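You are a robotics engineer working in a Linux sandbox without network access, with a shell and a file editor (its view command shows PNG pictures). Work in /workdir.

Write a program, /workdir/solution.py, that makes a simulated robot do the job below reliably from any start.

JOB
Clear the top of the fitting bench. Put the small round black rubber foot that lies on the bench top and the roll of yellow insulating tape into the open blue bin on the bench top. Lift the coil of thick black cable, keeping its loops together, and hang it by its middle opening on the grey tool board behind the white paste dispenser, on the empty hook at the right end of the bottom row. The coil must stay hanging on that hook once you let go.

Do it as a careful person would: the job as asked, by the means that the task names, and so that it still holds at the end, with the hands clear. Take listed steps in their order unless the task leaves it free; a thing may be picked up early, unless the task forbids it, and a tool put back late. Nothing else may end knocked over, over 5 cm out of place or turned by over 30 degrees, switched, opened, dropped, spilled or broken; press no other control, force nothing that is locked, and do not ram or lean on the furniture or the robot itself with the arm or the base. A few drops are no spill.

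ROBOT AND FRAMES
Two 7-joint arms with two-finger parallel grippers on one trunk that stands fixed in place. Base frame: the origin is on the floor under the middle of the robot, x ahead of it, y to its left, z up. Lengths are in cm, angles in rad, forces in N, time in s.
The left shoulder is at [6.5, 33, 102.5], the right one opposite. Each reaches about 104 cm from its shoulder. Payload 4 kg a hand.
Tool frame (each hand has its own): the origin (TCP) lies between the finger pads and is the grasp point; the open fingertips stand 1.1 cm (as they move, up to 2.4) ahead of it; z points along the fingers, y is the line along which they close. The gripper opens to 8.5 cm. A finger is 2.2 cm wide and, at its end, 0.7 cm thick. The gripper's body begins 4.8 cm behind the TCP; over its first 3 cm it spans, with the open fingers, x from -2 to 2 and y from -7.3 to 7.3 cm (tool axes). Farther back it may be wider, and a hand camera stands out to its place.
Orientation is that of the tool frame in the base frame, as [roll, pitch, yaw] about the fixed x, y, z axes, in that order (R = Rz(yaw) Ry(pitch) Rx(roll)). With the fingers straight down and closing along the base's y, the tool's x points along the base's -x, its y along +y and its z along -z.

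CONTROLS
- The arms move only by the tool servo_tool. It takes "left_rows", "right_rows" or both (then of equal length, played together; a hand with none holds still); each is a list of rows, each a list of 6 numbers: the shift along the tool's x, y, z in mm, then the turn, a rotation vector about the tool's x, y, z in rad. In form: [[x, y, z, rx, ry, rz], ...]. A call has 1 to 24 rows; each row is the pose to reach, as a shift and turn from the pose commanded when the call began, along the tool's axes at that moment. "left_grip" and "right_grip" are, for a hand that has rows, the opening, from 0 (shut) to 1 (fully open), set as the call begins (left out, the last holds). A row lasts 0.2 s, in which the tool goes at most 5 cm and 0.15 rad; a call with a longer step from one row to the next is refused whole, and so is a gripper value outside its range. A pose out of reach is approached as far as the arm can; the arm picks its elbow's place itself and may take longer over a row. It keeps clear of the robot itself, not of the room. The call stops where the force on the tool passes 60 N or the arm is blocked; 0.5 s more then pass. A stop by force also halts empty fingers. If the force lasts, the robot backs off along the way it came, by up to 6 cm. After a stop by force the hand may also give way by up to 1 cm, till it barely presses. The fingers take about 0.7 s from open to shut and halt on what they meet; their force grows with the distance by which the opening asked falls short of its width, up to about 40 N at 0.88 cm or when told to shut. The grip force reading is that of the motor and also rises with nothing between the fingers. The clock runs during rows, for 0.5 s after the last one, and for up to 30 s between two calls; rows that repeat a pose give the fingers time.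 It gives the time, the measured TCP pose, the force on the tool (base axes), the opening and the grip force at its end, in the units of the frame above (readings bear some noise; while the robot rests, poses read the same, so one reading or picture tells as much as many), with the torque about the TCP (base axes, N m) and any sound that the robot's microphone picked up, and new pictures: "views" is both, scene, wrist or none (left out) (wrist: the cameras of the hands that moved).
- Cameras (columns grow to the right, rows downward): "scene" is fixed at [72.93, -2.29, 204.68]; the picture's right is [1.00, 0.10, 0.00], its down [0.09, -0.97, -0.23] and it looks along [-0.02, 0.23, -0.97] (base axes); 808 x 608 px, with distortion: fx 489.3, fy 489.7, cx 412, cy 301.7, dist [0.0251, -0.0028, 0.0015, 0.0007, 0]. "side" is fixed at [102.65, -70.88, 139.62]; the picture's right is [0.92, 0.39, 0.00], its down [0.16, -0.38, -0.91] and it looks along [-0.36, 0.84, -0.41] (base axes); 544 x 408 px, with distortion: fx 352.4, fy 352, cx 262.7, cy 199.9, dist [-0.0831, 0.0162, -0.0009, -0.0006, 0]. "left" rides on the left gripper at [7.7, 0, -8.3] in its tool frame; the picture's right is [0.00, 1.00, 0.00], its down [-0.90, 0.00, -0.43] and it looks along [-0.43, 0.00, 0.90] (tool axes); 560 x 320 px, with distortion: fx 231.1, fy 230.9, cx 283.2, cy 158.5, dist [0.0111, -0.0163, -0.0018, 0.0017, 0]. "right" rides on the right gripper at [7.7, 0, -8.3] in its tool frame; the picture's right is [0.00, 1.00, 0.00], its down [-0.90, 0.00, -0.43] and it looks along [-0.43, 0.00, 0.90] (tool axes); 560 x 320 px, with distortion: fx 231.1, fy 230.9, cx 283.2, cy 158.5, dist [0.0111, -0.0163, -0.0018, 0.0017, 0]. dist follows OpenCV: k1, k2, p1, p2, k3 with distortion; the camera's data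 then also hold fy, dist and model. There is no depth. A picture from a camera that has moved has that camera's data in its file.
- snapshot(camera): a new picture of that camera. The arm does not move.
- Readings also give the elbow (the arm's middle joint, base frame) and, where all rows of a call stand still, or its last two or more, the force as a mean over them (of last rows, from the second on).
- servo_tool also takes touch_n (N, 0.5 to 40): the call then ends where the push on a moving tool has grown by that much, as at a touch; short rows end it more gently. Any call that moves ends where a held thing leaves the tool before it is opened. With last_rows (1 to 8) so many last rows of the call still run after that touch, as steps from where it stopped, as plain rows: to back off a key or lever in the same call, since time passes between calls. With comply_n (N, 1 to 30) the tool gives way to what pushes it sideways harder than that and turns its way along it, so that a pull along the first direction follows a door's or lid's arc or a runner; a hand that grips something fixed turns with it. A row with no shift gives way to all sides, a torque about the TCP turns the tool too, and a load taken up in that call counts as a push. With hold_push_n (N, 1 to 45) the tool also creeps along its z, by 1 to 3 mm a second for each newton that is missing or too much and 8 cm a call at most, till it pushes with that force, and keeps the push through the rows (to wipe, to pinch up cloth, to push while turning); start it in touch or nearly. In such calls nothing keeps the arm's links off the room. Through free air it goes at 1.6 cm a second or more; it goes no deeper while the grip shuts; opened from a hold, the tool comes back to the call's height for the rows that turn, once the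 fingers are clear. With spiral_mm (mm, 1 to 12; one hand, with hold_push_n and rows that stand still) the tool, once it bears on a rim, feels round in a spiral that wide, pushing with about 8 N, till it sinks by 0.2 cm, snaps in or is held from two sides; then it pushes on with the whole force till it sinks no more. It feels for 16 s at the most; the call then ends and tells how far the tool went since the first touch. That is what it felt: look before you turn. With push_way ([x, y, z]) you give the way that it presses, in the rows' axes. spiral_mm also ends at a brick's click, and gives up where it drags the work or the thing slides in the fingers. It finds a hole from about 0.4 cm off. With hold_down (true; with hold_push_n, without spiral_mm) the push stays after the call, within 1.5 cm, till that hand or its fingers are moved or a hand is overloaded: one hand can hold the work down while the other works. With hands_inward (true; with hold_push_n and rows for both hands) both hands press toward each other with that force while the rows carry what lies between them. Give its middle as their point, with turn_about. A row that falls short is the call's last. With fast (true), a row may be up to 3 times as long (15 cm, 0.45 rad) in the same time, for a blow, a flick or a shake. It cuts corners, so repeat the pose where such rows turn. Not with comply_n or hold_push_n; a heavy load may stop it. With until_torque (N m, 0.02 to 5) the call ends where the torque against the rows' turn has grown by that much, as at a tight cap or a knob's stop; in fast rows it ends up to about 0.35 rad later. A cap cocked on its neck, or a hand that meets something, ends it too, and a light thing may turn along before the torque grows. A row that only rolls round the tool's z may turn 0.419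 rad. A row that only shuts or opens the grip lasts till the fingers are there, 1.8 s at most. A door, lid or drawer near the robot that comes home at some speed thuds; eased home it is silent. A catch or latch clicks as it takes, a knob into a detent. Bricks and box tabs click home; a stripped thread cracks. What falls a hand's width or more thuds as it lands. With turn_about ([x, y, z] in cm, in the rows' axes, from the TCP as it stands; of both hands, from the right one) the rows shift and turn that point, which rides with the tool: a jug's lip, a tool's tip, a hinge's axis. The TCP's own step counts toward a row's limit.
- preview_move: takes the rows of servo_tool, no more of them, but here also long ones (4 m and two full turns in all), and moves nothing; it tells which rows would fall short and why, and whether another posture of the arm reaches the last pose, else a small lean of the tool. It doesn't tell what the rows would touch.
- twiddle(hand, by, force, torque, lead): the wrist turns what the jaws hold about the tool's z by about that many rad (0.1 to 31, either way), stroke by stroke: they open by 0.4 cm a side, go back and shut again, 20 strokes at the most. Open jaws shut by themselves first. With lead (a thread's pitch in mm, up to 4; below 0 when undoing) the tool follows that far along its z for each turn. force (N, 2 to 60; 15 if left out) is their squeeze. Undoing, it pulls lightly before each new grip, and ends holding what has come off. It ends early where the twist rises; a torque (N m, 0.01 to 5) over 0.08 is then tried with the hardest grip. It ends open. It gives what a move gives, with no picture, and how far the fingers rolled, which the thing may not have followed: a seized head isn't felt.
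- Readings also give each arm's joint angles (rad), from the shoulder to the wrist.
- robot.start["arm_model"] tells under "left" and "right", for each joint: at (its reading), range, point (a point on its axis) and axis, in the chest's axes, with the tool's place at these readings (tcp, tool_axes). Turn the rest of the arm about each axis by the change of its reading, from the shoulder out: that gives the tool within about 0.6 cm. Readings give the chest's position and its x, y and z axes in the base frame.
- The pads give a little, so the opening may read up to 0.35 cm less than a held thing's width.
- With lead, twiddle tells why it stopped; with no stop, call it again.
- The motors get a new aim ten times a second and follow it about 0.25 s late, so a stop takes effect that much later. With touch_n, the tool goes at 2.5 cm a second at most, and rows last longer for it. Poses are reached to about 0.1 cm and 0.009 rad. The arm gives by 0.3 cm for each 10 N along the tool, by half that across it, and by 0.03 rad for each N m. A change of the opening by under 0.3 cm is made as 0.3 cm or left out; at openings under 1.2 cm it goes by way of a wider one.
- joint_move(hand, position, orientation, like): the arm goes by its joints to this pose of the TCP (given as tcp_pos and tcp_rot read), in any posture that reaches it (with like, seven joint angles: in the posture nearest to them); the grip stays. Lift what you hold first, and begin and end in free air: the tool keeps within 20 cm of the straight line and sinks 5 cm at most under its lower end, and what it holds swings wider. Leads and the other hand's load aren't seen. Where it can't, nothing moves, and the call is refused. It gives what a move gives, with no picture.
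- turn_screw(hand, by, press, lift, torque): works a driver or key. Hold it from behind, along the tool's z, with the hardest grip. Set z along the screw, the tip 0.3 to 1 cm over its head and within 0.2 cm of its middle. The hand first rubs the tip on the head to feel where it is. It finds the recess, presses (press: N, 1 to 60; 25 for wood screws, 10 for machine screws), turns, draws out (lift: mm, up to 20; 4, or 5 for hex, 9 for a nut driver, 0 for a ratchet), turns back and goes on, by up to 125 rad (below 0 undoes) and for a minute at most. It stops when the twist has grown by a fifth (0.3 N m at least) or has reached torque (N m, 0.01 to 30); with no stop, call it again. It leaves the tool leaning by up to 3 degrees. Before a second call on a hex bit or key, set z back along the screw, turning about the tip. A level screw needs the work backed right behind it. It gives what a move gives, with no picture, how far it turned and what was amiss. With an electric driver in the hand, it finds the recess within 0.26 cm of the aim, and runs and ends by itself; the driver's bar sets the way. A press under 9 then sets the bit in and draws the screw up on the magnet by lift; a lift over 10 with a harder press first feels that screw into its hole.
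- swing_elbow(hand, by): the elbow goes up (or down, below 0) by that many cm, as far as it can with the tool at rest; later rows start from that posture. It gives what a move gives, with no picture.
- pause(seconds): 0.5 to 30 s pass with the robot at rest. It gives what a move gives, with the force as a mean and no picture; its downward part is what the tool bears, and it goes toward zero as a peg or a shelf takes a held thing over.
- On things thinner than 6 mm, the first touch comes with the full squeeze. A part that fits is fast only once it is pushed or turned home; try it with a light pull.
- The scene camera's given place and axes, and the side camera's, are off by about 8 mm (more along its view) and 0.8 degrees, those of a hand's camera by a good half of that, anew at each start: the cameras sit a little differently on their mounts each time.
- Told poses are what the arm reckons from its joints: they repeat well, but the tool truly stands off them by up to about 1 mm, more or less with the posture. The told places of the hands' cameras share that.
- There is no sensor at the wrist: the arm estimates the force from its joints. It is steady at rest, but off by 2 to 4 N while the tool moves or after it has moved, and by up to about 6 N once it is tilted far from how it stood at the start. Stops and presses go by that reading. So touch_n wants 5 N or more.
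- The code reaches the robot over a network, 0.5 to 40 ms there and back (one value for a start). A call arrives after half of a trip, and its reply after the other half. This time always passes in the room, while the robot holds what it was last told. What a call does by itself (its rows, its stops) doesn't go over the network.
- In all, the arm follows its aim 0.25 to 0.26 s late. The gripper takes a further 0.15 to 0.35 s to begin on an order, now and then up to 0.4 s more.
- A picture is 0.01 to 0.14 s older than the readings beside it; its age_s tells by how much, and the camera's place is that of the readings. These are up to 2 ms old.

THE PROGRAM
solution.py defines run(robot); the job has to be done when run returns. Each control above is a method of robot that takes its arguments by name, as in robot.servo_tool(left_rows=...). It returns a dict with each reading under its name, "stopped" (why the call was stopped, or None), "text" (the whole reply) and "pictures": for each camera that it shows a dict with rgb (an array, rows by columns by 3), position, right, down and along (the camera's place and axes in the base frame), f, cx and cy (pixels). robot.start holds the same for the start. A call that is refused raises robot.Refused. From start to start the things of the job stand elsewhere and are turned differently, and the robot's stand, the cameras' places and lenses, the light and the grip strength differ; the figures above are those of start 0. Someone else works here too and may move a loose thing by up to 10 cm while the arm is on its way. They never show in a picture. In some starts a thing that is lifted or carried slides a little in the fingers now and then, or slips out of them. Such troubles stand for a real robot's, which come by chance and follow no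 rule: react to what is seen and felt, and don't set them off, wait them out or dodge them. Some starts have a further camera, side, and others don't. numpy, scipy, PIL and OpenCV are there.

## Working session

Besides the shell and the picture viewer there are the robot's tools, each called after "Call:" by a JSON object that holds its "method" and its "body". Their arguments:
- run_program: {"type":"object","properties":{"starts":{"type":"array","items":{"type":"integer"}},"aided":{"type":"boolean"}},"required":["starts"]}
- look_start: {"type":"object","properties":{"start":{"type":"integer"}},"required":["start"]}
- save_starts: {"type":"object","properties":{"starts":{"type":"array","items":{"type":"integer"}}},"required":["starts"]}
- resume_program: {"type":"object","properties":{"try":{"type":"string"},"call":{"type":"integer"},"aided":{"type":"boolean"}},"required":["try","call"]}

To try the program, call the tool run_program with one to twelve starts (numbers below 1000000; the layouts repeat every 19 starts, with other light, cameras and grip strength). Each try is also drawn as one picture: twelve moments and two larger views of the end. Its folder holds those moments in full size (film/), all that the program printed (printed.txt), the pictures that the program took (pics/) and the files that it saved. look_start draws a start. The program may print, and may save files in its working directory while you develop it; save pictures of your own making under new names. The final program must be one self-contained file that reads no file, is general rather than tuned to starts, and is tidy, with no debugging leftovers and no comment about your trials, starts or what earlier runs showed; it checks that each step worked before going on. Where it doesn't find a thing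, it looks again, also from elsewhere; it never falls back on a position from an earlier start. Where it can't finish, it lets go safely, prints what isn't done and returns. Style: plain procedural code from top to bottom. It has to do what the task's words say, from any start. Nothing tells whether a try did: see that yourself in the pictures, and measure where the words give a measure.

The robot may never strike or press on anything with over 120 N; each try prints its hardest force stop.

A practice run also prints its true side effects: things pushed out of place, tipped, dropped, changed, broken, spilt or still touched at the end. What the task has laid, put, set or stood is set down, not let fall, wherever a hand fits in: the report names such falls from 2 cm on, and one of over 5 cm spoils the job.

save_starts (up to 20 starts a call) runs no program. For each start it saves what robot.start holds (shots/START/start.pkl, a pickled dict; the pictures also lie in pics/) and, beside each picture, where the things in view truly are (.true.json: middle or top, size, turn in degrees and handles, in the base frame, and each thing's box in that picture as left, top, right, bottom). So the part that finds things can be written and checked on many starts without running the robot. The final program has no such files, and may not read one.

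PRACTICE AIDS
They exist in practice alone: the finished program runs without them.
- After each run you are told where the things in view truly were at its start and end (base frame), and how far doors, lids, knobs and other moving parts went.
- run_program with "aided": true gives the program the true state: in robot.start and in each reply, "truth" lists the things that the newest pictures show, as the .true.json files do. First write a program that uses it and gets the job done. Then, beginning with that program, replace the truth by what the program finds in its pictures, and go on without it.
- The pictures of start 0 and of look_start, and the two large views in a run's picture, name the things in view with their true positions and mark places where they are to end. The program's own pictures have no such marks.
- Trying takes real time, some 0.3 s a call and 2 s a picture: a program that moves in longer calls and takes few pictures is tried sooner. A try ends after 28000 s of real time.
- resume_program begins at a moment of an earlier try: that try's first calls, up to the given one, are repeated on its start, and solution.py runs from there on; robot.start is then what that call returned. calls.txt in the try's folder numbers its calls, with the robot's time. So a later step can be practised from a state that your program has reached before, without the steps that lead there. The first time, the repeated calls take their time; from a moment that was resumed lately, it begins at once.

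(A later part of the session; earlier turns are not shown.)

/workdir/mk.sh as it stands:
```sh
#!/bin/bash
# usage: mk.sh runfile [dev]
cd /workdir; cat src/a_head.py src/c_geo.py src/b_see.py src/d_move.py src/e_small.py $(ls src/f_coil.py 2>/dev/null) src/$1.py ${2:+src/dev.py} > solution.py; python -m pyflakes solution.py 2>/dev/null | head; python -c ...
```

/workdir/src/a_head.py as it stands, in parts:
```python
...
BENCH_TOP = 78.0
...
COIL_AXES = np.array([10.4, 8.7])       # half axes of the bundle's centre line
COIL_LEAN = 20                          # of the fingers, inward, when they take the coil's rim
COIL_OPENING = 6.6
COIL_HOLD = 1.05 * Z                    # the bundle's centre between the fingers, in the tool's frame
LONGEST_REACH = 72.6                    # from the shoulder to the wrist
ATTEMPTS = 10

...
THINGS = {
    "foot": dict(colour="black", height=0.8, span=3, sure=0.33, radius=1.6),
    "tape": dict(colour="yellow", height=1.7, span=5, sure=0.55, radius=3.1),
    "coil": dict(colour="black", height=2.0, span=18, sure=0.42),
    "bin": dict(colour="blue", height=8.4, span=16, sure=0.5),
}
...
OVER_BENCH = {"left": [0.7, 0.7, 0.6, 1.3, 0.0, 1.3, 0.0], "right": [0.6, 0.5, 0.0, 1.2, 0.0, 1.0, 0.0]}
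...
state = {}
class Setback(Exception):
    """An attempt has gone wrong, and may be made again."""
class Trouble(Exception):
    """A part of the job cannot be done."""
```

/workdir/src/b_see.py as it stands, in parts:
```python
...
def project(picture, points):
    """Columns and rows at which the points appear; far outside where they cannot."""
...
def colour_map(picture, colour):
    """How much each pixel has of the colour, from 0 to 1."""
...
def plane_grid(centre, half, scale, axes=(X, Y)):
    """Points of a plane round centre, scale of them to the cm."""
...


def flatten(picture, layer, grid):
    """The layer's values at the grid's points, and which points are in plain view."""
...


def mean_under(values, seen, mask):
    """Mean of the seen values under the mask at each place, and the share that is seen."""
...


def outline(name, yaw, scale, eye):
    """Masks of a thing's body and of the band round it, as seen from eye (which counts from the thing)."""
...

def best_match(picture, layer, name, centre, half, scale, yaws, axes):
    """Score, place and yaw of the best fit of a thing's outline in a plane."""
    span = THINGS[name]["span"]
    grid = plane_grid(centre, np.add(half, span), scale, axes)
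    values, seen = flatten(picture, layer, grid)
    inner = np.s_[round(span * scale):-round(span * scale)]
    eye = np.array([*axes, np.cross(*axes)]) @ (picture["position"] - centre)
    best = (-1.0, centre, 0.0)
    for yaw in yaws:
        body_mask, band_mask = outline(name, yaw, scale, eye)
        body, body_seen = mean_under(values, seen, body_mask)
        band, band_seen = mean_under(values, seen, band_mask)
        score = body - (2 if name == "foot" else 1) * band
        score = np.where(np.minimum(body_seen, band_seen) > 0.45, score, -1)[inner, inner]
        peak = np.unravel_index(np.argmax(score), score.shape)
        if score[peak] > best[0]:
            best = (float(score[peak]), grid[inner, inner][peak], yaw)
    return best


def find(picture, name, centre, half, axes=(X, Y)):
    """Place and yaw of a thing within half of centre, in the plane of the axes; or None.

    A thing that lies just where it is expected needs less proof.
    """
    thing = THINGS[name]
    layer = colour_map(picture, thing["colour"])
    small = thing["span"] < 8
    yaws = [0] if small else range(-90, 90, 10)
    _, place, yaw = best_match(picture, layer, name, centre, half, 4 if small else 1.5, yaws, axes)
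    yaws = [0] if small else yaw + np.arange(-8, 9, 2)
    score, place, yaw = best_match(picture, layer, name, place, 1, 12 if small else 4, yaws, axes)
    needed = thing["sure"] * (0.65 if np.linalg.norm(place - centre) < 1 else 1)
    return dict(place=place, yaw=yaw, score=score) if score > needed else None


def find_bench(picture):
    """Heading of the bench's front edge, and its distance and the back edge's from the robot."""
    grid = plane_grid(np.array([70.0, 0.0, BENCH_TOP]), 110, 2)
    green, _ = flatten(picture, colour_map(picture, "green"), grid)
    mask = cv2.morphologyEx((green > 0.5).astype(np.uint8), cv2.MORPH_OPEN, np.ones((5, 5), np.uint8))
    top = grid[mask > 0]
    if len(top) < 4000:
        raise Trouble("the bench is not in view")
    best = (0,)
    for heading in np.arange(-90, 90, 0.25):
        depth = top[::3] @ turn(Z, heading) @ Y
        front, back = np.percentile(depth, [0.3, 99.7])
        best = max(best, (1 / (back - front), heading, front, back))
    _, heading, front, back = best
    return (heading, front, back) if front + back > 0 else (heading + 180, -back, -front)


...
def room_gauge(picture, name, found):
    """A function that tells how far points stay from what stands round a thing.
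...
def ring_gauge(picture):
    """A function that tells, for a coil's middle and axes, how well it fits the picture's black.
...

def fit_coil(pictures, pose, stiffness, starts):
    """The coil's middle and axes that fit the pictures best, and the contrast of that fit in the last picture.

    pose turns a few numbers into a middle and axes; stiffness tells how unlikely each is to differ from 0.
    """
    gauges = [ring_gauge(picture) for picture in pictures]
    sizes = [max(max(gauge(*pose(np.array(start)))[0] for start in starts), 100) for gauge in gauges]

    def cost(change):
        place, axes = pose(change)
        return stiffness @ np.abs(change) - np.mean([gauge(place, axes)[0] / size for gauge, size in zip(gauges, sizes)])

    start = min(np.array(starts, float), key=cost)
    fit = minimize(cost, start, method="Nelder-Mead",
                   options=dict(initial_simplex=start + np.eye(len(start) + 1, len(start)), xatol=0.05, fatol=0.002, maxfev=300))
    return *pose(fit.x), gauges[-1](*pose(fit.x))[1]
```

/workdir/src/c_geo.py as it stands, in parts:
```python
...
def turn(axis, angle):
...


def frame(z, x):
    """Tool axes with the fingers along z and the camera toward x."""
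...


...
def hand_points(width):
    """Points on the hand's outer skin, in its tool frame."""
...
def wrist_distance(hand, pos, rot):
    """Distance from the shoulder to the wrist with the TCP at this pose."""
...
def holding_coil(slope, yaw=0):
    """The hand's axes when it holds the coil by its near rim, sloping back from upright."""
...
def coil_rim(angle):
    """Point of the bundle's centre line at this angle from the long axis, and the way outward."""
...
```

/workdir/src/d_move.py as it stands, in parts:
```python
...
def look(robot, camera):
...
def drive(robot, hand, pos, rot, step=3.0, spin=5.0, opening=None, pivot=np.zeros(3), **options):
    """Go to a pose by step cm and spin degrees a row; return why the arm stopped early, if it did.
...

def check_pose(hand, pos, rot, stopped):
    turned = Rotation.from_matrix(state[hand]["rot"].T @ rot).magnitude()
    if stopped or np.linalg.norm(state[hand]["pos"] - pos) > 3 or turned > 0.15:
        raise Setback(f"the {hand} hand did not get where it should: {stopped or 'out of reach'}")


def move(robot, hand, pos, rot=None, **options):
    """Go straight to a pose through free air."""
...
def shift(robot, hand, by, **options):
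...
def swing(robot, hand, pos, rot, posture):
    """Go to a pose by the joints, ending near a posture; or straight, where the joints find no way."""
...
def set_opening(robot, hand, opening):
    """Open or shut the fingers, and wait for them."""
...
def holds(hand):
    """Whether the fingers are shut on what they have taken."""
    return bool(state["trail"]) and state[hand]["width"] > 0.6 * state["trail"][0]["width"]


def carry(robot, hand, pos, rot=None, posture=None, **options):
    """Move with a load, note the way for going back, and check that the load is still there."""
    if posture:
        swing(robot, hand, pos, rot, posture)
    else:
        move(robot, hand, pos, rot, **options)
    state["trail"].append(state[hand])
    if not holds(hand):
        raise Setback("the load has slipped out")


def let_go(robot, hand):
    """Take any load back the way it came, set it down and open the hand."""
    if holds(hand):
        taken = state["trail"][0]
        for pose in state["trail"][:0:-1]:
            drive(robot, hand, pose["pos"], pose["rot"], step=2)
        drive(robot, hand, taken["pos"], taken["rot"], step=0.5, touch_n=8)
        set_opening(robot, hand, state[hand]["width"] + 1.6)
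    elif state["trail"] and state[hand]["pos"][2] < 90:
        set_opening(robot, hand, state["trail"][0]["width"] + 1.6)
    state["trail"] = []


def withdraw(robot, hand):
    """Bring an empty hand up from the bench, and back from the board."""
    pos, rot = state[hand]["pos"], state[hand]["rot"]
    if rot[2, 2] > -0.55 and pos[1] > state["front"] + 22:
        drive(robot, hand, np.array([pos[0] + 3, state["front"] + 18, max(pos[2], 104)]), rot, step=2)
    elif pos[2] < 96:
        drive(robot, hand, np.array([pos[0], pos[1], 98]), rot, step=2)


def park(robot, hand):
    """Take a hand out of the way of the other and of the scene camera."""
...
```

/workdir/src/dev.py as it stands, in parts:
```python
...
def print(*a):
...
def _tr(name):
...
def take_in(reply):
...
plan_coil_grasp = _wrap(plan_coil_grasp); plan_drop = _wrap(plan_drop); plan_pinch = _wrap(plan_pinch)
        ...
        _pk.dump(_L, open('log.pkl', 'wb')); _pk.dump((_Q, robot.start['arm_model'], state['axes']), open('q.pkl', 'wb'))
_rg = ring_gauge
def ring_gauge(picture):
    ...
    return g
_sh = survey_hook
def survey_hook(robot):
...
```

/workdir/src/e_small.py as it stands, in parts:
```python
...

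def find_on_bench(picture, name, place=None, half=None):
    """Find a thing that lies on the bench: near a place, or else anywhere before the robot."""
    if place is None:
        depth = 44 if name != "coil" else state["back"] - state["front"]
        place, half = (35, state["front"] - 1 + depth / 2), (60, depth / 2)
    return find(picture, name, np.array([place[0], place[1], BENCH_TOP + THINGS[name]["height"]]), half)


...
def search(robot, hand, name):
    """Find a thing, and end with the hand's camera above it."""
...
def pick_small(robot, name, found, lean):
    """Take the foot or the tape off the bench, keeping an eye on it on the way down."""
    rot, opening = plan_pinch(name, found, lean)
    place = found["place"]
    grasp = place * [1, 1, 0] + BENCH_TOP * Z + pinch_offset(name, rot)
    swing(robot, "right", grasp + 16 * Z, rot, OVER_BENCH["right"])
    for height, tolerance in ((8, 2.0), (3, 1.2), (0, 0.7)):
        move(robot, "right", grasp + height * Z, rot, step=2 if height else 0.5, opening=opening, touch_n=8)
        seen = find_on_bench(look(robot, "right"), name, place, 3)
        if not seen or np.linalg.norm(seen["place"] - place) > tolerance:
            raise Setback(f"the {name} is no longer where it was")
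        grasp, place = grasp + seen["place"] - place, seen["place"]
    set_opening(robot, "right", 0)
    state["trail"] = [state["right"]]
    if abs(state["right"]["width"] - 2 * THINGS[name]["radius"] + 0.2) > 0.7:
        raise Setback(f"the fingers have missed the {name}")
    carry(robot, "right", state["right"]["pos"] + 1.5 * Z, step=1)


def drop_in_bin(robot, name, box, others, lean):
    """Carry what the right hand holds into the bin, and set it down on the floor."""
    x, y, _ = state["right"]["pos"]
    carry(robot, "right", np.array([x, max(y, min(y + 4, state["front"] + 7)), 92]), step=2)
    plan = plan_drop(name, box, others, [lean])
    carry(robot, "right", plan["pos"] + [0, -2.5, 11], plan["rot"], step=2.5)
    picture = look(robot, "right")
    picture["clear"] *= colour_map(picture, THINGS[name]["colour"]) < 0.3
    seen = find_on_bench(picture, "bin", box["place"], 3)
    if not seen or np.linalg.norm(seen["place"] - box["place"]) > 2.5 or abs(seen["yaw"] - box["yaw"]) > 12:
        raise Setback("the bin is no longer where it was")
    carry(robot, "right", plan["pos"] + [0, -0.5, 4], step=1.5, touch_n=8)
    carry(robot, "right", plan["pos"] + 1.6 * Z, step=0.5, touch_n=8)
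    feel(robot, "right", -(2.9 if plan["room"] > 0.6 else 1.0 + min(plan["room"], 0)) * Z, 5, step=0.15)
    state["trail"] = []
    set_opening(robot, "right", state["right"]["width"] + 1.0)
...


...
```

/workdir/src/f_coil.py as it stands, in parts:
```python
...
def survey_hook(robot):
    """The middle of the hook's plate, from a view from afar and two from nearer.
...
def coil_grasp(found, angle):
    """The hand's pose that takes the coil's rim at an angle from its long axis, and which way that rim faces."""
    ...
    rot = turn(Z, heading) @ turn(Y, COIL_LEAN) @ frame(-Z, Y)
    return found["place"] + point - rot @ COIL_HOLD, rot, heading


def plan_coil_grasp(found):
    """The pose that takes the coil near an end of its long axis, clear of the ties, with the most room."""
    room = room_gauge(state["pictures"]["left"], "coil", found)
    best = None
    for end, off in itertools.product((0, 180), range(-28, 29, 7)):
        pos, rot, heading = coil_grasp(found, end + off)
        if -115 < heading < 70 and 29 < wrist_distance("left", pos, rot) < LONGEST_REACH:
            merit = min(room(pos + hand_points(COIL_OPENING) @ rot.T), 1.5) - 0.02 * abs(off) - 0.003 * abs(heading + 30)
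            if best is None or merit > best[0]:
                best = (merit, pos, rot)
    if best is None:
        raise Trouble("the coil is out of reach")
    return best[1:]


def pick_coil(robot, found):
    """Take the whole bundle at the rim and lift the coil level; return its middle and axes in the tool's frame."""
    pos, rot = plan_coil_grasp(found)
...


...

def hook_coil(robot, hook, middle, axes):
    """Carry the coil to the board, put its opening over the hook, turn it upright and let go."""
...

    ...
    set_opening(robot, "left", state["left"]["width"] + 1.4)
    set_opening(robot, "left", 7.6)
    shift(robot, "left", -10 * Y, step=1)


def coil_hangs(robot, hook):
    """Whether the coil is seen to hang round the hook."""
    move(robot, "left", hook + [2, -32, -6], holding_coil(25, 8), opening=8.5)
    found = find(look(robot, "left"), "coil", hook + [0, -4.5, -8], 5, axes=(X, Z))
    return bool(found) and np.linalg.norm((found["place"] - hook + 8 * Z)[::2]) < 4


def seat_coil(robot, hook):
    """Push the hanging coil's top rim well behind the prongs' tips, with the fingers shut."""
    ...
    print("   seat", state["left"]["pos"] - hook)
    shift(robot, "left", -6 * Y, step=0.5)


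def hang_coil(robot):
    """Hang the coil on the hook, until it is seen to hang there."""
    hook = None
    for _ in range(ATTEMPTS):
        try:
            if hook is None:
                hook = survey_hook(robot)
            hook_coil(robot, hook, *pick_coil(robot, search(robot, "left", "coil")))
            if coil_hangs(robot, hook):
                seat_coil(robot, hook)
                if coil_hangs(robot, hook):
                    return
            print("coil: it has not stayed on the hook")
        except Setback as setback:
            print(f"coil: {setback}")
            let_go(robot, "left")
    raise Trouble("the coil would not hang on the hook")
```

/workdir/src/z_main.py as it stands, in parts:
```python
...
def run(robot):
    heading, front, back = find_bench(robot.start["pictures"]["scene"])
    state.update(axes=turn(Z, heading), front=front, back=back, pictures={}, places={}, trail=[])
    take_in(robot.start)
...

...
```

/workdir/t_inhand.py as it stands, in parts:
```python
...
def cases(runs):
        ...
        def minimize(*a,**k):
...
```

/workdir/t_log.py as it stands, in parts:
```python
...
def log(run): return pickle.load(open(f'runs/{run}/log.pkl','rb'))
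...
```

```bash
cd /workdir && cat > /tmp/c.py <<'E'
import time
src=open('/workdir/t_inhand.py').read().split("if __name__")[0]; exec(src)
def in_hand(p,h,middle,axes):
    g=ring_gauge(p)
    def pose(c):
        tw=turn(X,6*c[0])@turn(axes[:,2],6*c[1])@turn(axes[:,0],6*c[4])
        return h['pos']+h['rot']@(COIL_HOLD+tw@(middle-COIL_HOLD)+[c[2],0,c[3]]), h['rot']@tw@axes
    starts=np.array([(r,t,0,z,0) for r in range(-4,5) for t in (-2,-1,0,1,2) for z in (-1.5,0)],float)
    size=max(g(*pose(s))[0] for s in starts)
    cost=lambda c: STIFF@c**2-g(*pose(c))[0]/size
    res=[]
    for s in sorted(starts,key=cost)[:1]:
        f=minimize(cost,s,method='Nelder-Mead',options=dict(initial_simplex=s+.7*np.eye(6,5),xatol=.05,fatol=.002,maxfev=300)); res.append((f.fun,f.x))
    x=min(res,key=lambda r:r[0])[1]; m,a=pose(x)
    return h['rot'].T@(m-h['pos']),h['rot'].T@a,g(m,a)[1],x
ims=[]
for STIFF in (np.array([.004,.004,.01,.01,.015]),):
  for label,e,(middle,axes),t0,tru,roll,tilt in cases('024_start7 024_start0 024_start6 024_start10 023_start0 023_start6'.split()):
    h=e['hand']; t=time.time(); m,a,s,x=in_hand(e['pic'],h,middle,axes)
    est=m+a@axes.T@(t0-middle)
    print(label,'tilt true %d nom %.0f fit %.0f'%(tilt,np.degrees(np.arccos(abs((h['rot']@axes)[2,2]))),np.degrees(np.arccos(abs((h['rot']@a)[2,2])))),'true',(tru-t0).round(1),'fit',(est-t0).round(1),(x*[6,6,1,1,6]).round(1),'%.2f %.1fs'%(s,time.time()-t))
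    if not ims:
        im=e['pic']['rgb'].copy(); pts=h['pos']+(m+np.array([coil_rim(q)[0] for q in range(0,360,6)])@a.T)@h['rot'].T
        for p in project(e['pic'],pts): cv2.circle(im,tuple(int(v) for v in p),2,(255,0,255),-1)
        ims.append(im)
print()
for run in ('024_start7','024_start0','024_start6','024_start10'):
    L=log(run)
    for i,e in enumerate(L):
        if e['cam']=='left' and 'pick_coil' in e['who'] and 'view_from' in L[i-1]['who']:
            t=e['truth']['tied cable coil']; c=e['axes'].T@t['centre']; f=find(L[i-1]['pic'],'coil',np.array([c[0],c[1],80]),4); out=''
            H=L[i+2]['hand']; rim=H['pos']+H['rot']@COIL_HOLD
            for k in range(3):
                p=dict(L[i+k]['pic']); px=project(p,rim); m=np.zeros_like(p['clear']); cv2.circle(m,tuple(int(v) for v in px),int(p['f']*5/np.linalg.norm(rim-p['position'])),1,-1); p['clear']=p['clear']*m
                g=ring_gauge(p); y=max(np.arange(-2.5,2.6,.1),key=lambda y:g(f['place']+y*H['rot'][:,1],turn(Z,f['yaw']))[0])
                out+=' | %.1f c%.2f'%(y,g(f['place']+y*H['rot'][:,1],turn(Z,f['yaw']))[1])
            print(run,i,out)
E
python /tmp/c.py; grep -h -A1 "pick_coil/set_opening" runs/024_start{7,0,6,10}/trace.txt | grep -o "F \[[^]]*\] w [0-9.]*" | sed -n '1~2p'
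```

```text
024_start7/75 tilt true 37 nom 42 fit 36 true [-2.1 -0.1  1.3] fit [-2.3  0.2  1. ] [-6.6 10.7 -0.5 -0.  -2.7] 0.73 0.2s
024_start7/93 tilt true 42 nom 43 fit 39 true [-0.1  0.2  0.7] fit [ 0.1  0.1 -0.1] [-3.3 -1.3 -0.1 -0.7  3.4] 0.82 0.2s
024_start7/94 tilt true 50 nom 51 fit 48 true [-0.1  0.2  0.7] fit [-0.   0.1 -0.1] [-2.7 -0.8 -0.1 -0.5  3.8] 0.81 0.2s
024_start0/31 tilt true 44 nom 42 fit 40 true [-0.5  0.9  1.2] fit [-0.2  0.1  0. ] [-2.1  2.5  0.2 -0.4  0.3] 0.74 0.2s
024_start0/32 tilt true 49 nom 50 fit 44 true [-0.5  1.2  2.2] fit [0.  0.3 1. ] [-5.5  0.5  0.1  0.  -0.1] 0.72 0.1s
024_start6/25 tilt true 40 nom 42 fit 42 true [ 0.6 -0.1  0.9] fit [-0.3  0.   0.9] [-0.4 -0.5 -0.2  0.8 -6.3] 0.77 0.2s
024_start6/26 tilt true 47 nom 50 fit 48 true [ 0.5 -0.1  1. ] fit [-0.4  0.1  1. ] [-1.4  0.6 -0.2  0.7 -4.7] 0.76 0.2s
024_start10/30 tilt true 43 nom 42 fit 46 true [1.  0.3 0.1] fit [-0.  -0.1  0.1] [ 3.1  0.2  0.1  0.7 -3.6] 0.73 0.2s
024_start10/31 tilt true 47 nom 46 fit 49 true [0.9 0.4 0.2] fit [ 0.  -0.1 -0. ] [ 3.  -0.4  0.   0.6 -3.4] 0.73 0.2s
023_start0/30 tilt true 44 nom 42 fit 41 true [-0.4  0.9  0.8] fit [-0.2  0.1 -0.3] [-1.3  2.6  0.3 -0.5  1.2] 0.75 0.2s
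023_start0/31 tilt true 51 nom 49 fit 48 true [-0.4  0.8  0.7] fit [-0.2  0.1 -0.3] [-1.5  2.   0.2 -0.6  1. ] 0.74 0.2s
023_start6/60 tilt true 39 nom 42 fit 43 true [ 0.8 -0.2  0.5] fit [-0.  -0.   0.7] [ 1.  -1.  -0.1  0.8 -7.4] 0.77 0.2s
023_start6/61 tilt true 47 nom 50 fit 50 true [ 0.9 -0.1  0.9] fit [ 0.2 -0.   0.9] [ 0.5 -1.1  0.1  0.9 -6.9] 0.75 0.2s

024_start7 68  | -0.1 c0.68 | -0.1 c0.69 | 0.0 c0.57
024_start7 72  | -0.2 c0.70 | -0.1 c0.75 | 0.0 c0.52
024_start7 78  | 0.0 c0.62 | -0.1 c0.67 | 0.0 c0.66
024_start7 84  | 0.1 c0.69 | 0.2 c0.65 | 0.2 c0.50
024_start7 90  | -0.2 c0.73 | -0.1 c0.73 | -0.1 c0.54
024_start0 28  | -0.4 c0.66 | -0.3 c0.62 | -0.2 c0.63
024_start6 22  | 0.1 c0.80 | 0.0 c0.77 | 0.0 c0.71
024_start10 27  | 0.3 c0.74 | 0.0 c0.70 | -0.2 c0.65
F [ 2.8 -5.8  3.2] w 5.32
F [ 1.5 -2.4  2.4] w 5.32
F [0.5 2.7 3.5] w 4.52
F [1.1 1.  2.3] w 4.56
F [-0.7  1.5  0.7] w 4.61
F [-12.2  -6.4  11.9] w 4.45
F [-0.  -2.7  3.2] w 4.68
F [1.  4.  6.7] w 4.63
```

```bash
cd /workdir && python - <<'E'
def sub(f,a,b):
    s=open(f).read(); assert s.count(a)==1,(f,a,s.count(a)); open(f,'w').write(s.replace(a,b))
s=open('src/b_see.py').read(); s=s[:s.index('def fit_coil')]; open('src/b_see.py','w').write(s)
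sub('src/a_head.py','sure=0.33','sure=0.42')
s=open('src/b_see.py').read()
a=s.index('def best_match'); b=s.index('def find_bench')
s=s[:a]+'''def best_match(picture, layers, name, centre, half, scale, yaws, axes):
    """Score, place and yaw of the best fit of a thing's outline in a plane.

    The first layer counts for it within the outline, the second against it round the outline.
    """
    span = THINGS[name]["span"]
    grid = plane_grid(centre, np.add(half, span), scale, axes)
    inside, outside = (flatten(picture, layer, grid) for layer in layers)
    inner = np.s_[round(span * scale):-round(span * scale)]
    eye = np.array([*axes, np.cross(*axes)]) @ (picture["position"] - centre)
    best = (-1.0, centre, 0.0)
    for yaw in yaws:
        body_mask, band_mask = outline(name, yaw, scale, eye)
        body, body_seen = mean_under(*inside, body_mask)
        band, band_seen = mean_under(*outside, band_mask)
        score = np.where(np.minimum(body_seen, band_seen) > 0.45, body - band, -1)[inner, inner]
        peak = np.unravel_index(np.argmax(score), score.shape)
        if score[peak] > best[0]:
            best = (float(score[peak]), grid[inner, inner][peak], yaw)
    return best


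def find(picture, name, centre, half, axes=(X, Y), yaws=range(-90, 90, 10), proof=1.0):
    """Place and yaw of a thing within half of centre, in the plane of the axes; or None.

    A thing that lies just where it is expected needs less proof.
    """
    thing = THINGS[name]
    layer = colour_map(picture, thing["colour"])
    # the tape's hole is dark and round too
    layers = (layer, 2 * layer + colour_map(picture, "yellow") if name == "foot" else layer)
    small = thing["span"] < 8
    _, place, yaw = best_match(picture, layers, name, centre, half, 4 if small else 1.5, [0] if small else yaws, axes)
    yaws = [0] if small else yaw + np.arange(-8, 9, 2)
    score, place, yaw = best_match(picture, layers, name, place, 1, 12 if small else 4, yaws, axes)
    if np.linalg.norm(place - centre) < 1:
        proof = min(proof, 0.65)
    return dict(place=place, yaw=yaw, score=score) if score > proof * thing["sure"] else None


'''+s[b:]
open('src/b_see.py','w').write(s)
sub('src/e_small.py','''        depth = 44 if name != "coil" else state["back"] - state["front"]
        place, half = (35, state["front"] - 1 + depth / 2), (60, depth / 2)
    return find(picture, name, np.array([place[0], place[1], BENCH_TOP + THINGS[name]["height"]]), half)''','''        depth = 44 if name != "coil" else state["back"] - state["front"]
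        place, half = (35, state["front"] - 1 + depth / 2), (60, depth / 2)
        options["proof"] = 0.65
    return find(picture, name, np.array([place[0], place[1], BENCH_TOP + THINGS[name]["height"]]), half, **options)''')
sub('src/e_small.py','def find_on_bench(picture, name, place=None, half=None):','def find_on_bench(picture, name, place=None, half=None, **options):')
sub('src/e_small.py','''    seen = find_on_bench(picture, "bin", box["place"], 3)
    if not seen or np.linalg.norm(seen["place"] - box["place"]) > 2.5 or abs(seen["yaw"] - box["yaw"]) > 12:''','''    seen = find_on_bench(picture, "bin", box["place"], 10, yaws=[box["yaw"]], proof=0.65)
    if not seen or np.linalg.norm(seen["place"] - box["place"]) > 3:''')
sub('src/e_small.py','''    if abs(state["right"]["width"] - 2 * THINGS[name]["radius"] + 0.2) > 0.7:''','''    if not 1.0 < state["right"]["width"] < 2 * THINGS[name]["radius"] + 0.6:''')
s=open('src/f_coil.py').read()
a=s.index('def pick_coil'); b=s.index('def hook_coil')
s=s[:a]+'''def bundle_offset(picture, middle, axes, rim, across):
    """How far the bundle shows beside its expected point rim, along across; None where it is not there."""
    patch = np.zeros_like(picture["clear"])
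    size = 5 * picture["f"] / np.linalg.norm(rim - picture["position"])
    cv2.circle(patch, project(picture, rim).astype(int).tolist(), int(size), 1, -1)
    gauge = ring_gauge({**picture, "clear": picture["clear"] * patch})
    offset = max(np.arange(-2.5, 2.6, 0.1), key=lambda by: gauge(middle + by * across, axes)[0])
    return offset if ring_gauge(picture)(middle + offset * across, axes)[1] > 0.42 else None


def pick_coil(robot, found):
    """Take the whole bundle at the rim and lift the coil level; return its middle and axes in the tool's frame."""
    pos, rot = plan_coil_grasp(found)
    state["tried"].append(pos)
    middle, axes = found["place"] - pos, turn(Z, found["yaw"])
    swing(robot, "left", pos - 16 * rot[:, 2], rot, OVER_BENCH["left"])
    for back, tolerance in ((9, 2.2), (4.5, 1.2), (0, 1.0)):
        stopped = drive(robot, "left", pos - back * rot[:, 2], rot, step=2 if back else 0.5, opening=COIL_OPENING, touch_n=10)
        if stopped and np.linalg.norm(pos - state["left"]["pos"]) > 0.8:
            raise Setback("the fingers do not get down beside the bundle")
        offset = bundle_offset(look(robot, "left"), pos + middle, axes, pos + rot @ COIL_HOLD, rot[:, 1])
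        if offset is None or abs(offset) > tolerance:
            raise Setback("it is no longer where it was")
        if back:
            pos = pos + offset * rot[:, 1] * [1, 1, 0] / np.cos(np.radians(COIL_LEAN)) ** 2
    set_opening(robot, "left", 0)
    state["trail"] = [state["left"]]
    if not 3.5 < state["left"]["width"] < 5.0:
        raise Setback("the fingers have no firm hold of the whole bundle")
    carry(robot, "left", state["left"]["pos"] + 10 * Z, step=1, touch_n=30)
    state["tried"] = []
    return rot.T @ middle, rot.T @ axes


def coil_in_hand(robot, middle, axes):
    """See how the coil has settled in the fingers: its far rim in the tool's frame, and how far it has rolled."""
    gauge, hand = ring_gauge(look(robot, "left")), state["left"]

    def pose(change):
        twist = turn(X, 6 * change[0]) @ turn(axes[:, 2], 6 * change[1]) @ turn(Y, 6 * change[2])
        return COIL_HOLD + twist @ (middle - COIL_HOLD) + [change[3], 0, change[4]], twist @ axes

    def fit(change):
        place, lie = pose(change)
        return gauge(hand["pos"] + hand["rot"] @ place, hand["rot"] @ lie)

    starts = np.array(list(itertools.product(range(-4, 5), range(-2, 3), [0], [0], (-1.5, 0))))
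    size = max(100, *(fit(start)[0] for start in starts))

    def cost(change):
        return change ** 2 @ [0.004, 0.004, 0.015, 0.01, 0.01] - fit(change)[0] / size

    start = min(starts, key=cost)
    change = minimize(cost, start, method="Nelder-Mead",
                      options=dict(initial_simplex=start + 0.7 * np.eye(6, 5), xatol=0.05, fatol=0.002, maxfev=300)).x
    print("   inhand", change * [6, 6, 6, 1, 1], "%.2f" % fit(change)[1])
    if fit(change)[1] < 0.55 or np.abs(6 * change[:3]).max() > 26:
        raise Setback("it sits badly in the fingers")
    place, lie = pose(change)
    up = np.cross(lie[:, 2], X)
    up *= np.sign(up @ place)
    return place + up / np.linalg.norm((up @ lie)[:2] / COIL_AXES), 6 * change[0]


'''+s[b:]
open('src/f_coil.py','w').write(s)
sub('src/z_main.py','trail=[])','trail=[], tried=[])')
s=open('src/dev.py').read()
s=s.replace("def find(picture, name, centre, half, axes=(X, Y)):\n    r = _find(picture, name, centre, half, axes)","def find(picture, name, *a, **k):\n    r = _find(picture, name, *a, **k)")
a=s.index('_rg = ring_gauge'); b=s.index('_sh = survey_hook')
s=s[:a]+'''_bo = bundle_offset
def bundle_offset(picture, middle, axes, rim, across):
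    r = _bo(picture, middle, axes, rim, across)
    print('   bundle pic', picture.get('id'), r if r is None else '%.1f' % r, '%.2f' % ring_gauge(picture)(middle + (r or 0) * across, axes)[1]); return r
'''+s[b:]
open('src/dev.py','w').write(s)
E
cat > src/z_map.py <<'E'
def run(robot):
    heading, front, back = find_bench(robot.start["pictures"]["scene"])
    state.update(axes=turn(Z, heading), front=front, back=back, pictures={}, places={}, trail=[], tried=[])
    take_in(robot.start)
    park(robot, "left"); park(robot, "right")
    offs = [0, -36, -30, -24, -18, -12, -6, 0, 6, 12, 18, 24, 30, 36, 60, 120, 144, 150, 156, 162, 168, 174, 180, 186, 192, 198, 204, 210, 216, 216]
    for off, nxt in zip(offs, offs[1:]):
        try:
            found = search(robot, "left", "coil")
            yaw = _T['tied cable coil']['yaw'] - heading; est = (found['yaw'] - yaw + 90) % 180 - 90
            found['yaw'] = yaw
            pos, rot, hd = coil_grasp(found, off)
            swing(robot, "left", pos - 12 * rot[:, 2], rot, OVER_BENCH["left"])
            move(robot, "left", pos - 4 * rot[:, 2], rot, step=2, opening=COIL_OPENING, touch_n=10)
            move(robot, "left", pos, rot, step=.5, opening=COIL_OPENING, touch_n=12)
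            c0 = rot.T @ (_tr('coil') - pos)
            set_opening(robot, "left", 0); w0 = state['left']['width']; F = state['left']['force']
            state["trail"] = [state["left"]]
            carry(robot, "left", pos + 6 * Z, rot, step=1.5)
            take_in(robot.pause(seconds=1.5)); h = state['left']; c1 = h['rot'].T @ (_tr('coil') - h['pos']); t1 = _T['tied cable coil']['tilt']; w1 = h['width']
            print('M', off, 'w', w0, w1, 'F', F.round(0), 'tilt', t1, 'shift', c1 - c0, 'dyaw %.0f' % ((_T['tied cable coil']['yaw'] - heading - yaw + 90) % 180 - 90), 'est %.0f' % est)
            R = turn(Z, (-20 if nxt - off > 20 else -55) - (yaw + nxt)); R = turn(Z, (-55 - (yaw + nxt) + 180) % 360 - 180)
            p2 = np.array([6., 62, 80]) + R @ (pos - found['place'])
            move(robot, 'left', p2 + 4 * Z, R @ rot, step=2); state['trail'] = [dict(pos=p2, rot=R @ rot, width=w0)]
            state['places']['coil'] = np.array([6., 62, 80])
            let_go(robot, 'left')
        except Setback as s:
            print('M', off, str(s)[45:110]); let_go(robot, 'left')
E
./mk.sh z_map dev; rm -f trace.txt
```

```text
(no output)
```

Call:
{"method": "run_program", "body": {"starts": [10], "aided": true}}

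```text
start 10: the program ran to its end; ended at 797 s after 352 calls; force stops 0; side effects: none; picture: runs/026_start10/film.png
truly, at the start (base frame, cm): rubber foot middle [48.6, 23.0, 78.8], turned -57.0 degrees; parts bin middle [88.6, -2.0, 82.8], turned 45.0 degrees; insulating tape middle [63.9, 12.2, 78.9], turned -128.0 degrees; tied cable coil middle [56.9, 48.6, 81.2], turned -137.0 degrees; bottom right middle tool board hook top [91.1, 77.8, 117.7], turned -45.0 degrees; paste dispenser lever middle [50.1, 64.3, 116.5], turned to -0.0 degrees (shut 0.0, open 70.0); paste dispenser ram middle [45.6, 66.8, 100.0], slid to -0.0 (shut 0.0, open 6.0)
truly, at the end (base frame, cm): rubber foot middle [48.6, 22.9, 78.8], turned -53.0 degrees; parts bin middle [88.6, -2.0, 82.8], turned 45.0 degrees; insulating tape middle [63.9, 12.2, 78.9], turned -128.0 degrees; tied cable coil middle [48.3, 40.0, 81.2], turned 46.0 degrees; bottom right middle tool board hook top [91.1, 77.8, 117.7], turned -45.0 degrees; driver cord middle [74.6, 34.9, 78.6]; electric screwdriver middle [72.1, 15.6, 79.7], turned -45.0 degrees; screwdriver bit middle [78.3, 9.4, 79.7], turned to 0.0 degrees (shut 0.0, open 360.0); paste dispenser ram middle [45.6, 66.8, 100.0], slid to -0.0 (shut 0.0, open 6.0)
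truly, parts that move: paste dispenser lever turns from 0 (shut) to 70 (open) degrees: -0 at the start, -0 to -0 on the way, -0 at the end; paste dispenser ram slides from 0 (shut) to 60 (open) mm: -0 at the start, -0 to -0 on the way, -0 at the end; driver controller torque dial turns from 0 (shut) to 240 (open) degrees: 0 at the start, 0 to 0 on the way, 0 at the end; screwdriver bit turns from 0 (shut) to 360 (open) degrees: 0 at the start, 0 to 0 on the way, 0 at the end; driver controller power switch turns from 0 (shut) to 60 (open) degrees: -0 at the start, -0 to -0 on the way, -0 at the end
M 0 w 4.49 4.44 F [-0.  6. 11.] tilt 2 shift [ 0.   0.3 -0. ] dyaw 0 est -5
M -36 opped in row 4 (left hand): the force on the tool changed by as m
M -30 opped in row 10 (left hand): the force on the tool changed by as 
M -24 w 5.04 4.6 F [-0.  3.  9.] tilt 4 shift [-2.2  1.   1.1] dyaw 13 est -1
M -18 w 5.64 5.52 F [ 3. -3.  3.] tilt 11 shift [-2.4  0.2  0.3] dyaw 14 est -0
M -12 opped in row 5 (left hand): the held thing left the tool; the com
M -6 w 4.8 4.68 F [ 2. -2.  8.] tilt 3 shift [1.1 0.  0.2] dyaw -6 est -0
M 0 w 4.49 4.49 F [-1.  2.  9.] tilt 2 shift [ 0.   0.2 -0. ] dyaw 0 est -1
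M 6 w 4.8 4.63 F [-1.  3.  8.] tilt 4 shift [-1.5  0.1  0.5] dyaw 10 est -1
M 12 w 5.21 4.88 F [ 3. -1.  6.] tilt 6 shift [-2.1 -0.1  0.7] dyaw 14 est -3
M 18 opped in row 5 (left hand): the held thing left the tool; the com
M 24 w 4.88 4.44 F [ 2. -2.  6.] tilt 1 shift [1.6 0.4 0.7] dyaw -12 est -1
M 30 w 4.6 4.44 F [-1.  6. 10.] tilt 2 shift [0.7 0.5 0. ] dyaw -7 est -4
M 36 w 4.51 4.49 F [-0.  2.  6.] tilt 2 shift [-0.2  0.2  0.1] dyaw 2 est -4
M 60 w 5.24 5.24 F [ 4. -3.  5.] tilt 2 shift [-0.1 -0.2  0. ] dyaw 1 est -6
M 120 w 5.28 5.21 F [0. 6. 7.] tilt 2 shift [-0.5  0.4  0.1] dyaw 3 est 1
M 144 w 4.39 4.32 F [-5. 12. 19.] tilt 1 shift [0.2 1.  0.3] dyaw -2 est -0
M 150 w 4.6 4.32 F [-6. 12. 17.] tilt 2 shift [-0.9  1.1  0.3] dyaw 6 est 2
M 156 w 4.96 4.63 F [-4.  8. 14.] tilt 7 shift [-2.1  1.2  0.7] dyaw 13 est 2
M 162 w 5.59 5.52 F [-2.  4.  9.] tilt 10 shift [-2.1  0.7  0.5] dyaw 12 est 1
M 168 w 5.28 5.24 F [-1.  8. 10.] tilt 2 shift [-0.2  0.4  0.1] dyaw 0 est -1
M 174 w 4.75 4.72 F [-4.  7. 14.] tilt 1 shift [0.4 0.7 0.2] dyaw -4 est 2
M 180 w 4.44 4.37 F [-6.  9. 16.] tilt 1 shift [-0.   0.9  0.2] dyaw 0 est 2
M 186 opped in row 5 (left hand): the held thing left the tool; the com
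M 192 opped in row 8 (left hand): the force on the tool changed by as m
M 198 w 5.24 5.24 F [1. 1. 2.] tilt 2 shift [-0.5  0.1  0.6] dyaw 1 est 1
M 204 w 5.4 5.35 F [-2.  3.  6.] tilt 1 shift [0.  0.2 0.2] dyaw 0 est -1
M 210 w 4.51 4.39 F [-6.  8. 15.] tilt 1 shift [0.6 0.9 0.2] dyaw -6 est -5
M 216 w 4.44 4.2 F [-4.  7. 16.] tilt 4 shift [-0.3  0.6  0.4] dyaw 2 est -3
END coil [ 5.9 62.4 81.2] 0
```

```bash
cd /workdir; for k in "M 186" "M -12" "M 18 "; do grep -B9 "^$k" runs/026_start10/trace.txt | sed -E 's/ q \[[^]]*\] Ez [0-9]+//' | grep -E "set_opening|carry|true" | cut -c1-140; echo; done; grep -B8 "^M off 12" runs/025_start10/trace.txt | sed -E 's/ q \[[^]]*\] Ez [0-9]+//' | grep -E "set_opening|carry|true" | cut -c1-140
```

```text
284 649 view_from_above/set_opening l [11.2 52.6 98. ] z [-0.16  0.3  -0.94] F [2.1 1.1 2.5] w 8.52 
290 664 run/set_opening l [12.  53.  81.6] z [-0.2   0.28 -0.94] F [-5.1  8.6 16.7] w 4.72 
291 665 run/carry l [12.7 51.9 86.4] z [-0.21  0.27 -0.94] F [2.8 1.3 2.4] w 0.0 stopped in row 5 (left hand): the held thing left the tool;
      true coil [ 5.7 60.2 81.2] tilt 0 yaw 85.0

55 139 view_from_above/set_opening l [10.9 52.7 98. ] z [-0.13  0.33 -0.93] F [2.2 1.2 2. ] w 8.52 
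61 154 run/set_opening l [11.8 53.6 81.1] z [-0.2   0.26 -0.94] F [ 1.9 -3.3  5.2] w 5.47 
62 156 run/carry l [11.6 53.7 86.9] z [-0.23  0.27 -0.94] F [1.8 0.8 0.6] w 0.0 stopped in row 5 (left hand): the held thing left the tool; 
      true coil [ 4.  61.3 81.2] tilt 0 yaw -76.0

117 275 view_from_above/set_opening l [11.1 52.7 98. ] z [-0.19  0.28 -0.94] F [1.7 1.4 2. ] w 8.52 
123 288 run/set_opening l [12.3 53.8 81.1] z [-0.26  0.2  -0.95] F [ 4.4 -2.   2.5] w 5.44 
124 290 run/carry l [11.6 54.3 86.9] z [-0.29  0.21 -0.93] F [0.9 0.8 1.7] w 3.92 stopped in row 5 (left hand): the held thing left the tool
      true coil [ 3.3 61.7 81.2] tilt 0 yaw -105.0

36 96 run/set_opening l [ 7.8 62.9 81.3] z [-0.05  0.33 -0.94] F [0.3 2.  9.2] w 4.96 
37 98 run/carry l [ 7.8 62.7 86.7] z [-0.06  0.35 -0.93] F [2.8 3.  2.2] w 0.0 stopped in row 5 (left hand): the held thing left the tool; t
      true coil [ 5.5 73.  81.2] tilt 0 yaw -129.0
```

```bash
cd /workdir && python - <<'E'
def sub(f,a,b):
    s=open(f).read(); assert s.count(a)==1,(f,a,s.count(a)); open(f,'w').write(s.replace(a,b))
def cut(f,a,b,new):
    s=open(f).read(); i=s.index(a); j=s.index(b,i) if b else len(s); open(f,'w').write(s[:i]+new+s[j:])
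sub('src/f_coil.py','return found["place"] + point - rot @ COIL_HOLD, rot, heading','return found["place"] + point - 0.5 * outward - rot @ COIL_HOLD, rot, heading')
cut('src/f_coil.py','def plan_coil_grasp','def bundle_offset','''def plan_coil_grasp(found):
    """The pose that takes the coil where the bundle runs evenly, with the most room, and not where it has just failed."""
    room = room_gauge(state["pictures"]["left"], "coil", found)
    best = None
    for end, off in itertools.product((0, 180), (0, 36, -36)):
        pos, rot, heading = coil_grasp(found, end + off)
        if -115 < heading < 70 and 28 < wrist_distance("left", pos, rot) < LONGEST_REACH:
            merit = min(room(pos + hand_points(COIL_OPENING) @ rot.T), 1.5) - 0.025 * abs(off) - 0.003 * abs(heading + 30)
            merit -= sum(np.linalg.norm(pos - tried) < 3.5 for tried in state["tried"])
            if best is None or merit > best[0]:
                best = (merit, pos, rot)
    if best is None:
        raise Trouble("the coil is out of reach")
    return best[1:]


''')
sub('src/f_coil.py','''    state["tried"].append(pos)
''','')
sub('src/f_coil.py','''            raise Setback("the fingers do not get down beside the bundle")''','''            state["tried"].append(pos)
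            raise Setback("the fingers do not get down beside the bundle")''')
cut('src/f_coil.py','''    set_opening(robot, "left", 0)
    state["trail"]''','''    return rot.T @ middle''','''
    # the first squeeze draws the coil square to the fingers, the second has their whole depth
    set_opening(robot, "left", 0)
    set_opening(robot, "left", state["left"]["width"] + 0.9)
    set_opening(robot, "left", 0)
    state["trail"] = [state["left"]]
    if not 3.5 < state["left"]["width"] < 5.0:
        state["tried"].append(pos)
        raise Setback("the fingers have no firm hold of the whole bundle")
    carry(robot, "left", state["left"]["pos"] + 10 * Z, step=1, touch_n=30)
''')
sub('src/f_coil.py','''    set_opening(robot, "left", 7.6)
    shift(robot, "left", -10 * Y, step=1)
''','''    set_opening(robot, "left", 7.6)
''')
sub('src/f_coil.py','''    move(robot, "left", hook + [2, -32, -6], holding_coil(25, 8), opening=8.5)
''','''    shift(robot, "left", min(hook[1] - 17 - state["left"]["pos"][1], 0) * Y, step=1)
    move(robot, "left", hook + [2, -32, -6], holding_coil(25, 8), opening=8.5)
''')
sub('src/f_coil.py','''    shift(robot, "left", -6 * Y, step=0.5)
''','')
cut('src/f_coil.py','def hang_coil',None,'''def hang_coil(robot):
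    """Hang the coil on the hook, until it is seen to hang there."""
    hook = survey_hook(robot)
    for attempt in range(ATTEMPTS + 1):
        try:
            _, y, z = state["left"]["pos"] - hook
            if y > -25 and z > -24 and coil_hangs(robot, hook):
                seat_coil(robot, hook)
                if coil_hangs(robot, hook):
                    return
            if attempt < ATTEMPTS:
                hook_coil(robot, hook, *pick_coil(robot, search(robot, "left", "coil")))
        except Setback as setback:
            print(f"coil: {setback}")
            let_go(robot, "left")
    raise Trouble("the coil would not hang on the hook")


''')
cut('src/d_move.py','def let_go','def withdraw','''def let_go(robot, hand):
    """Take any load back the way it came, set it down and open the hand."""
    if state["trail"]:
        taken = state["trail"][0]
        for pose in state["trail"][:0:-1]:
            if holds(hand):
                drive(robot, hand, pose["pos"], pose["rot"], step=2)
        if holds(hand):
            drive(robot, hand, taken["pos"], taken["rot"], step=0.5, touch_n=15 if hand == "left" else 8)
        if holds(hand) or state[hand]["pos"][2] < 90:
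            set_opening(robot, hand, taken["width"] + 1.6)
    state["trail"] = []


''')
sub('src/d_move.py','''    turned = Rotation.from_matrix(state[hand]["rot"].T @ rot).magnitude()
''','''    if state["trail"] and not holds(hand):
        raise Setback("it has slipped out of the fingers")
    turned = Rotation.from_matrix(state[hand]["rot"].T @ rot).magnitude()
''')
sub('src/d_move.py','''    if not holds(hand):
        raise Setback("the load has slipped out")
''','')
sub('src/d_move.py','"""Move with a load, note the way for going back, and check that the load is still there."""','"""Move with a load, and note the way for going back."""')
sub('src/d_move.py','''def check_pose(hand, pos, rot, stopped):
''','''def check_pose(hand, pos, rot, stopped):
    """Make sure that a move has ended where it should, and with any load still in the hand."""
''')
sub('src/d_move.py','''state[hand]["width"] > 0.6 * state["trail"][0]["width"]''','''state[hand]["width"] > 0.4 * state["trail"][0]["width"]''')
sub('src/a_head.py','ATTEMPTS = 10','ATTEMPTS = 15')
E
./mk.sh z_main dev; rm -f trace.txt; cat > sm.sh <<'E'
#!/bin/bash
# compact trace: sm.sh run [pattern]
sed -E 's/ q \[[^]]*\] Ez [0-9]+//; s/stopped in row ([0-9]+) \([a-z]+ hand\): /STOP\1 /; s/ +/ /g' runs/$1/trace.txt | grep -v -E "None $|view_from_above|survey_hook" | cut -c1-${2:-130}
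E
chmod +x sm.sh
```

```text
(no output)
```

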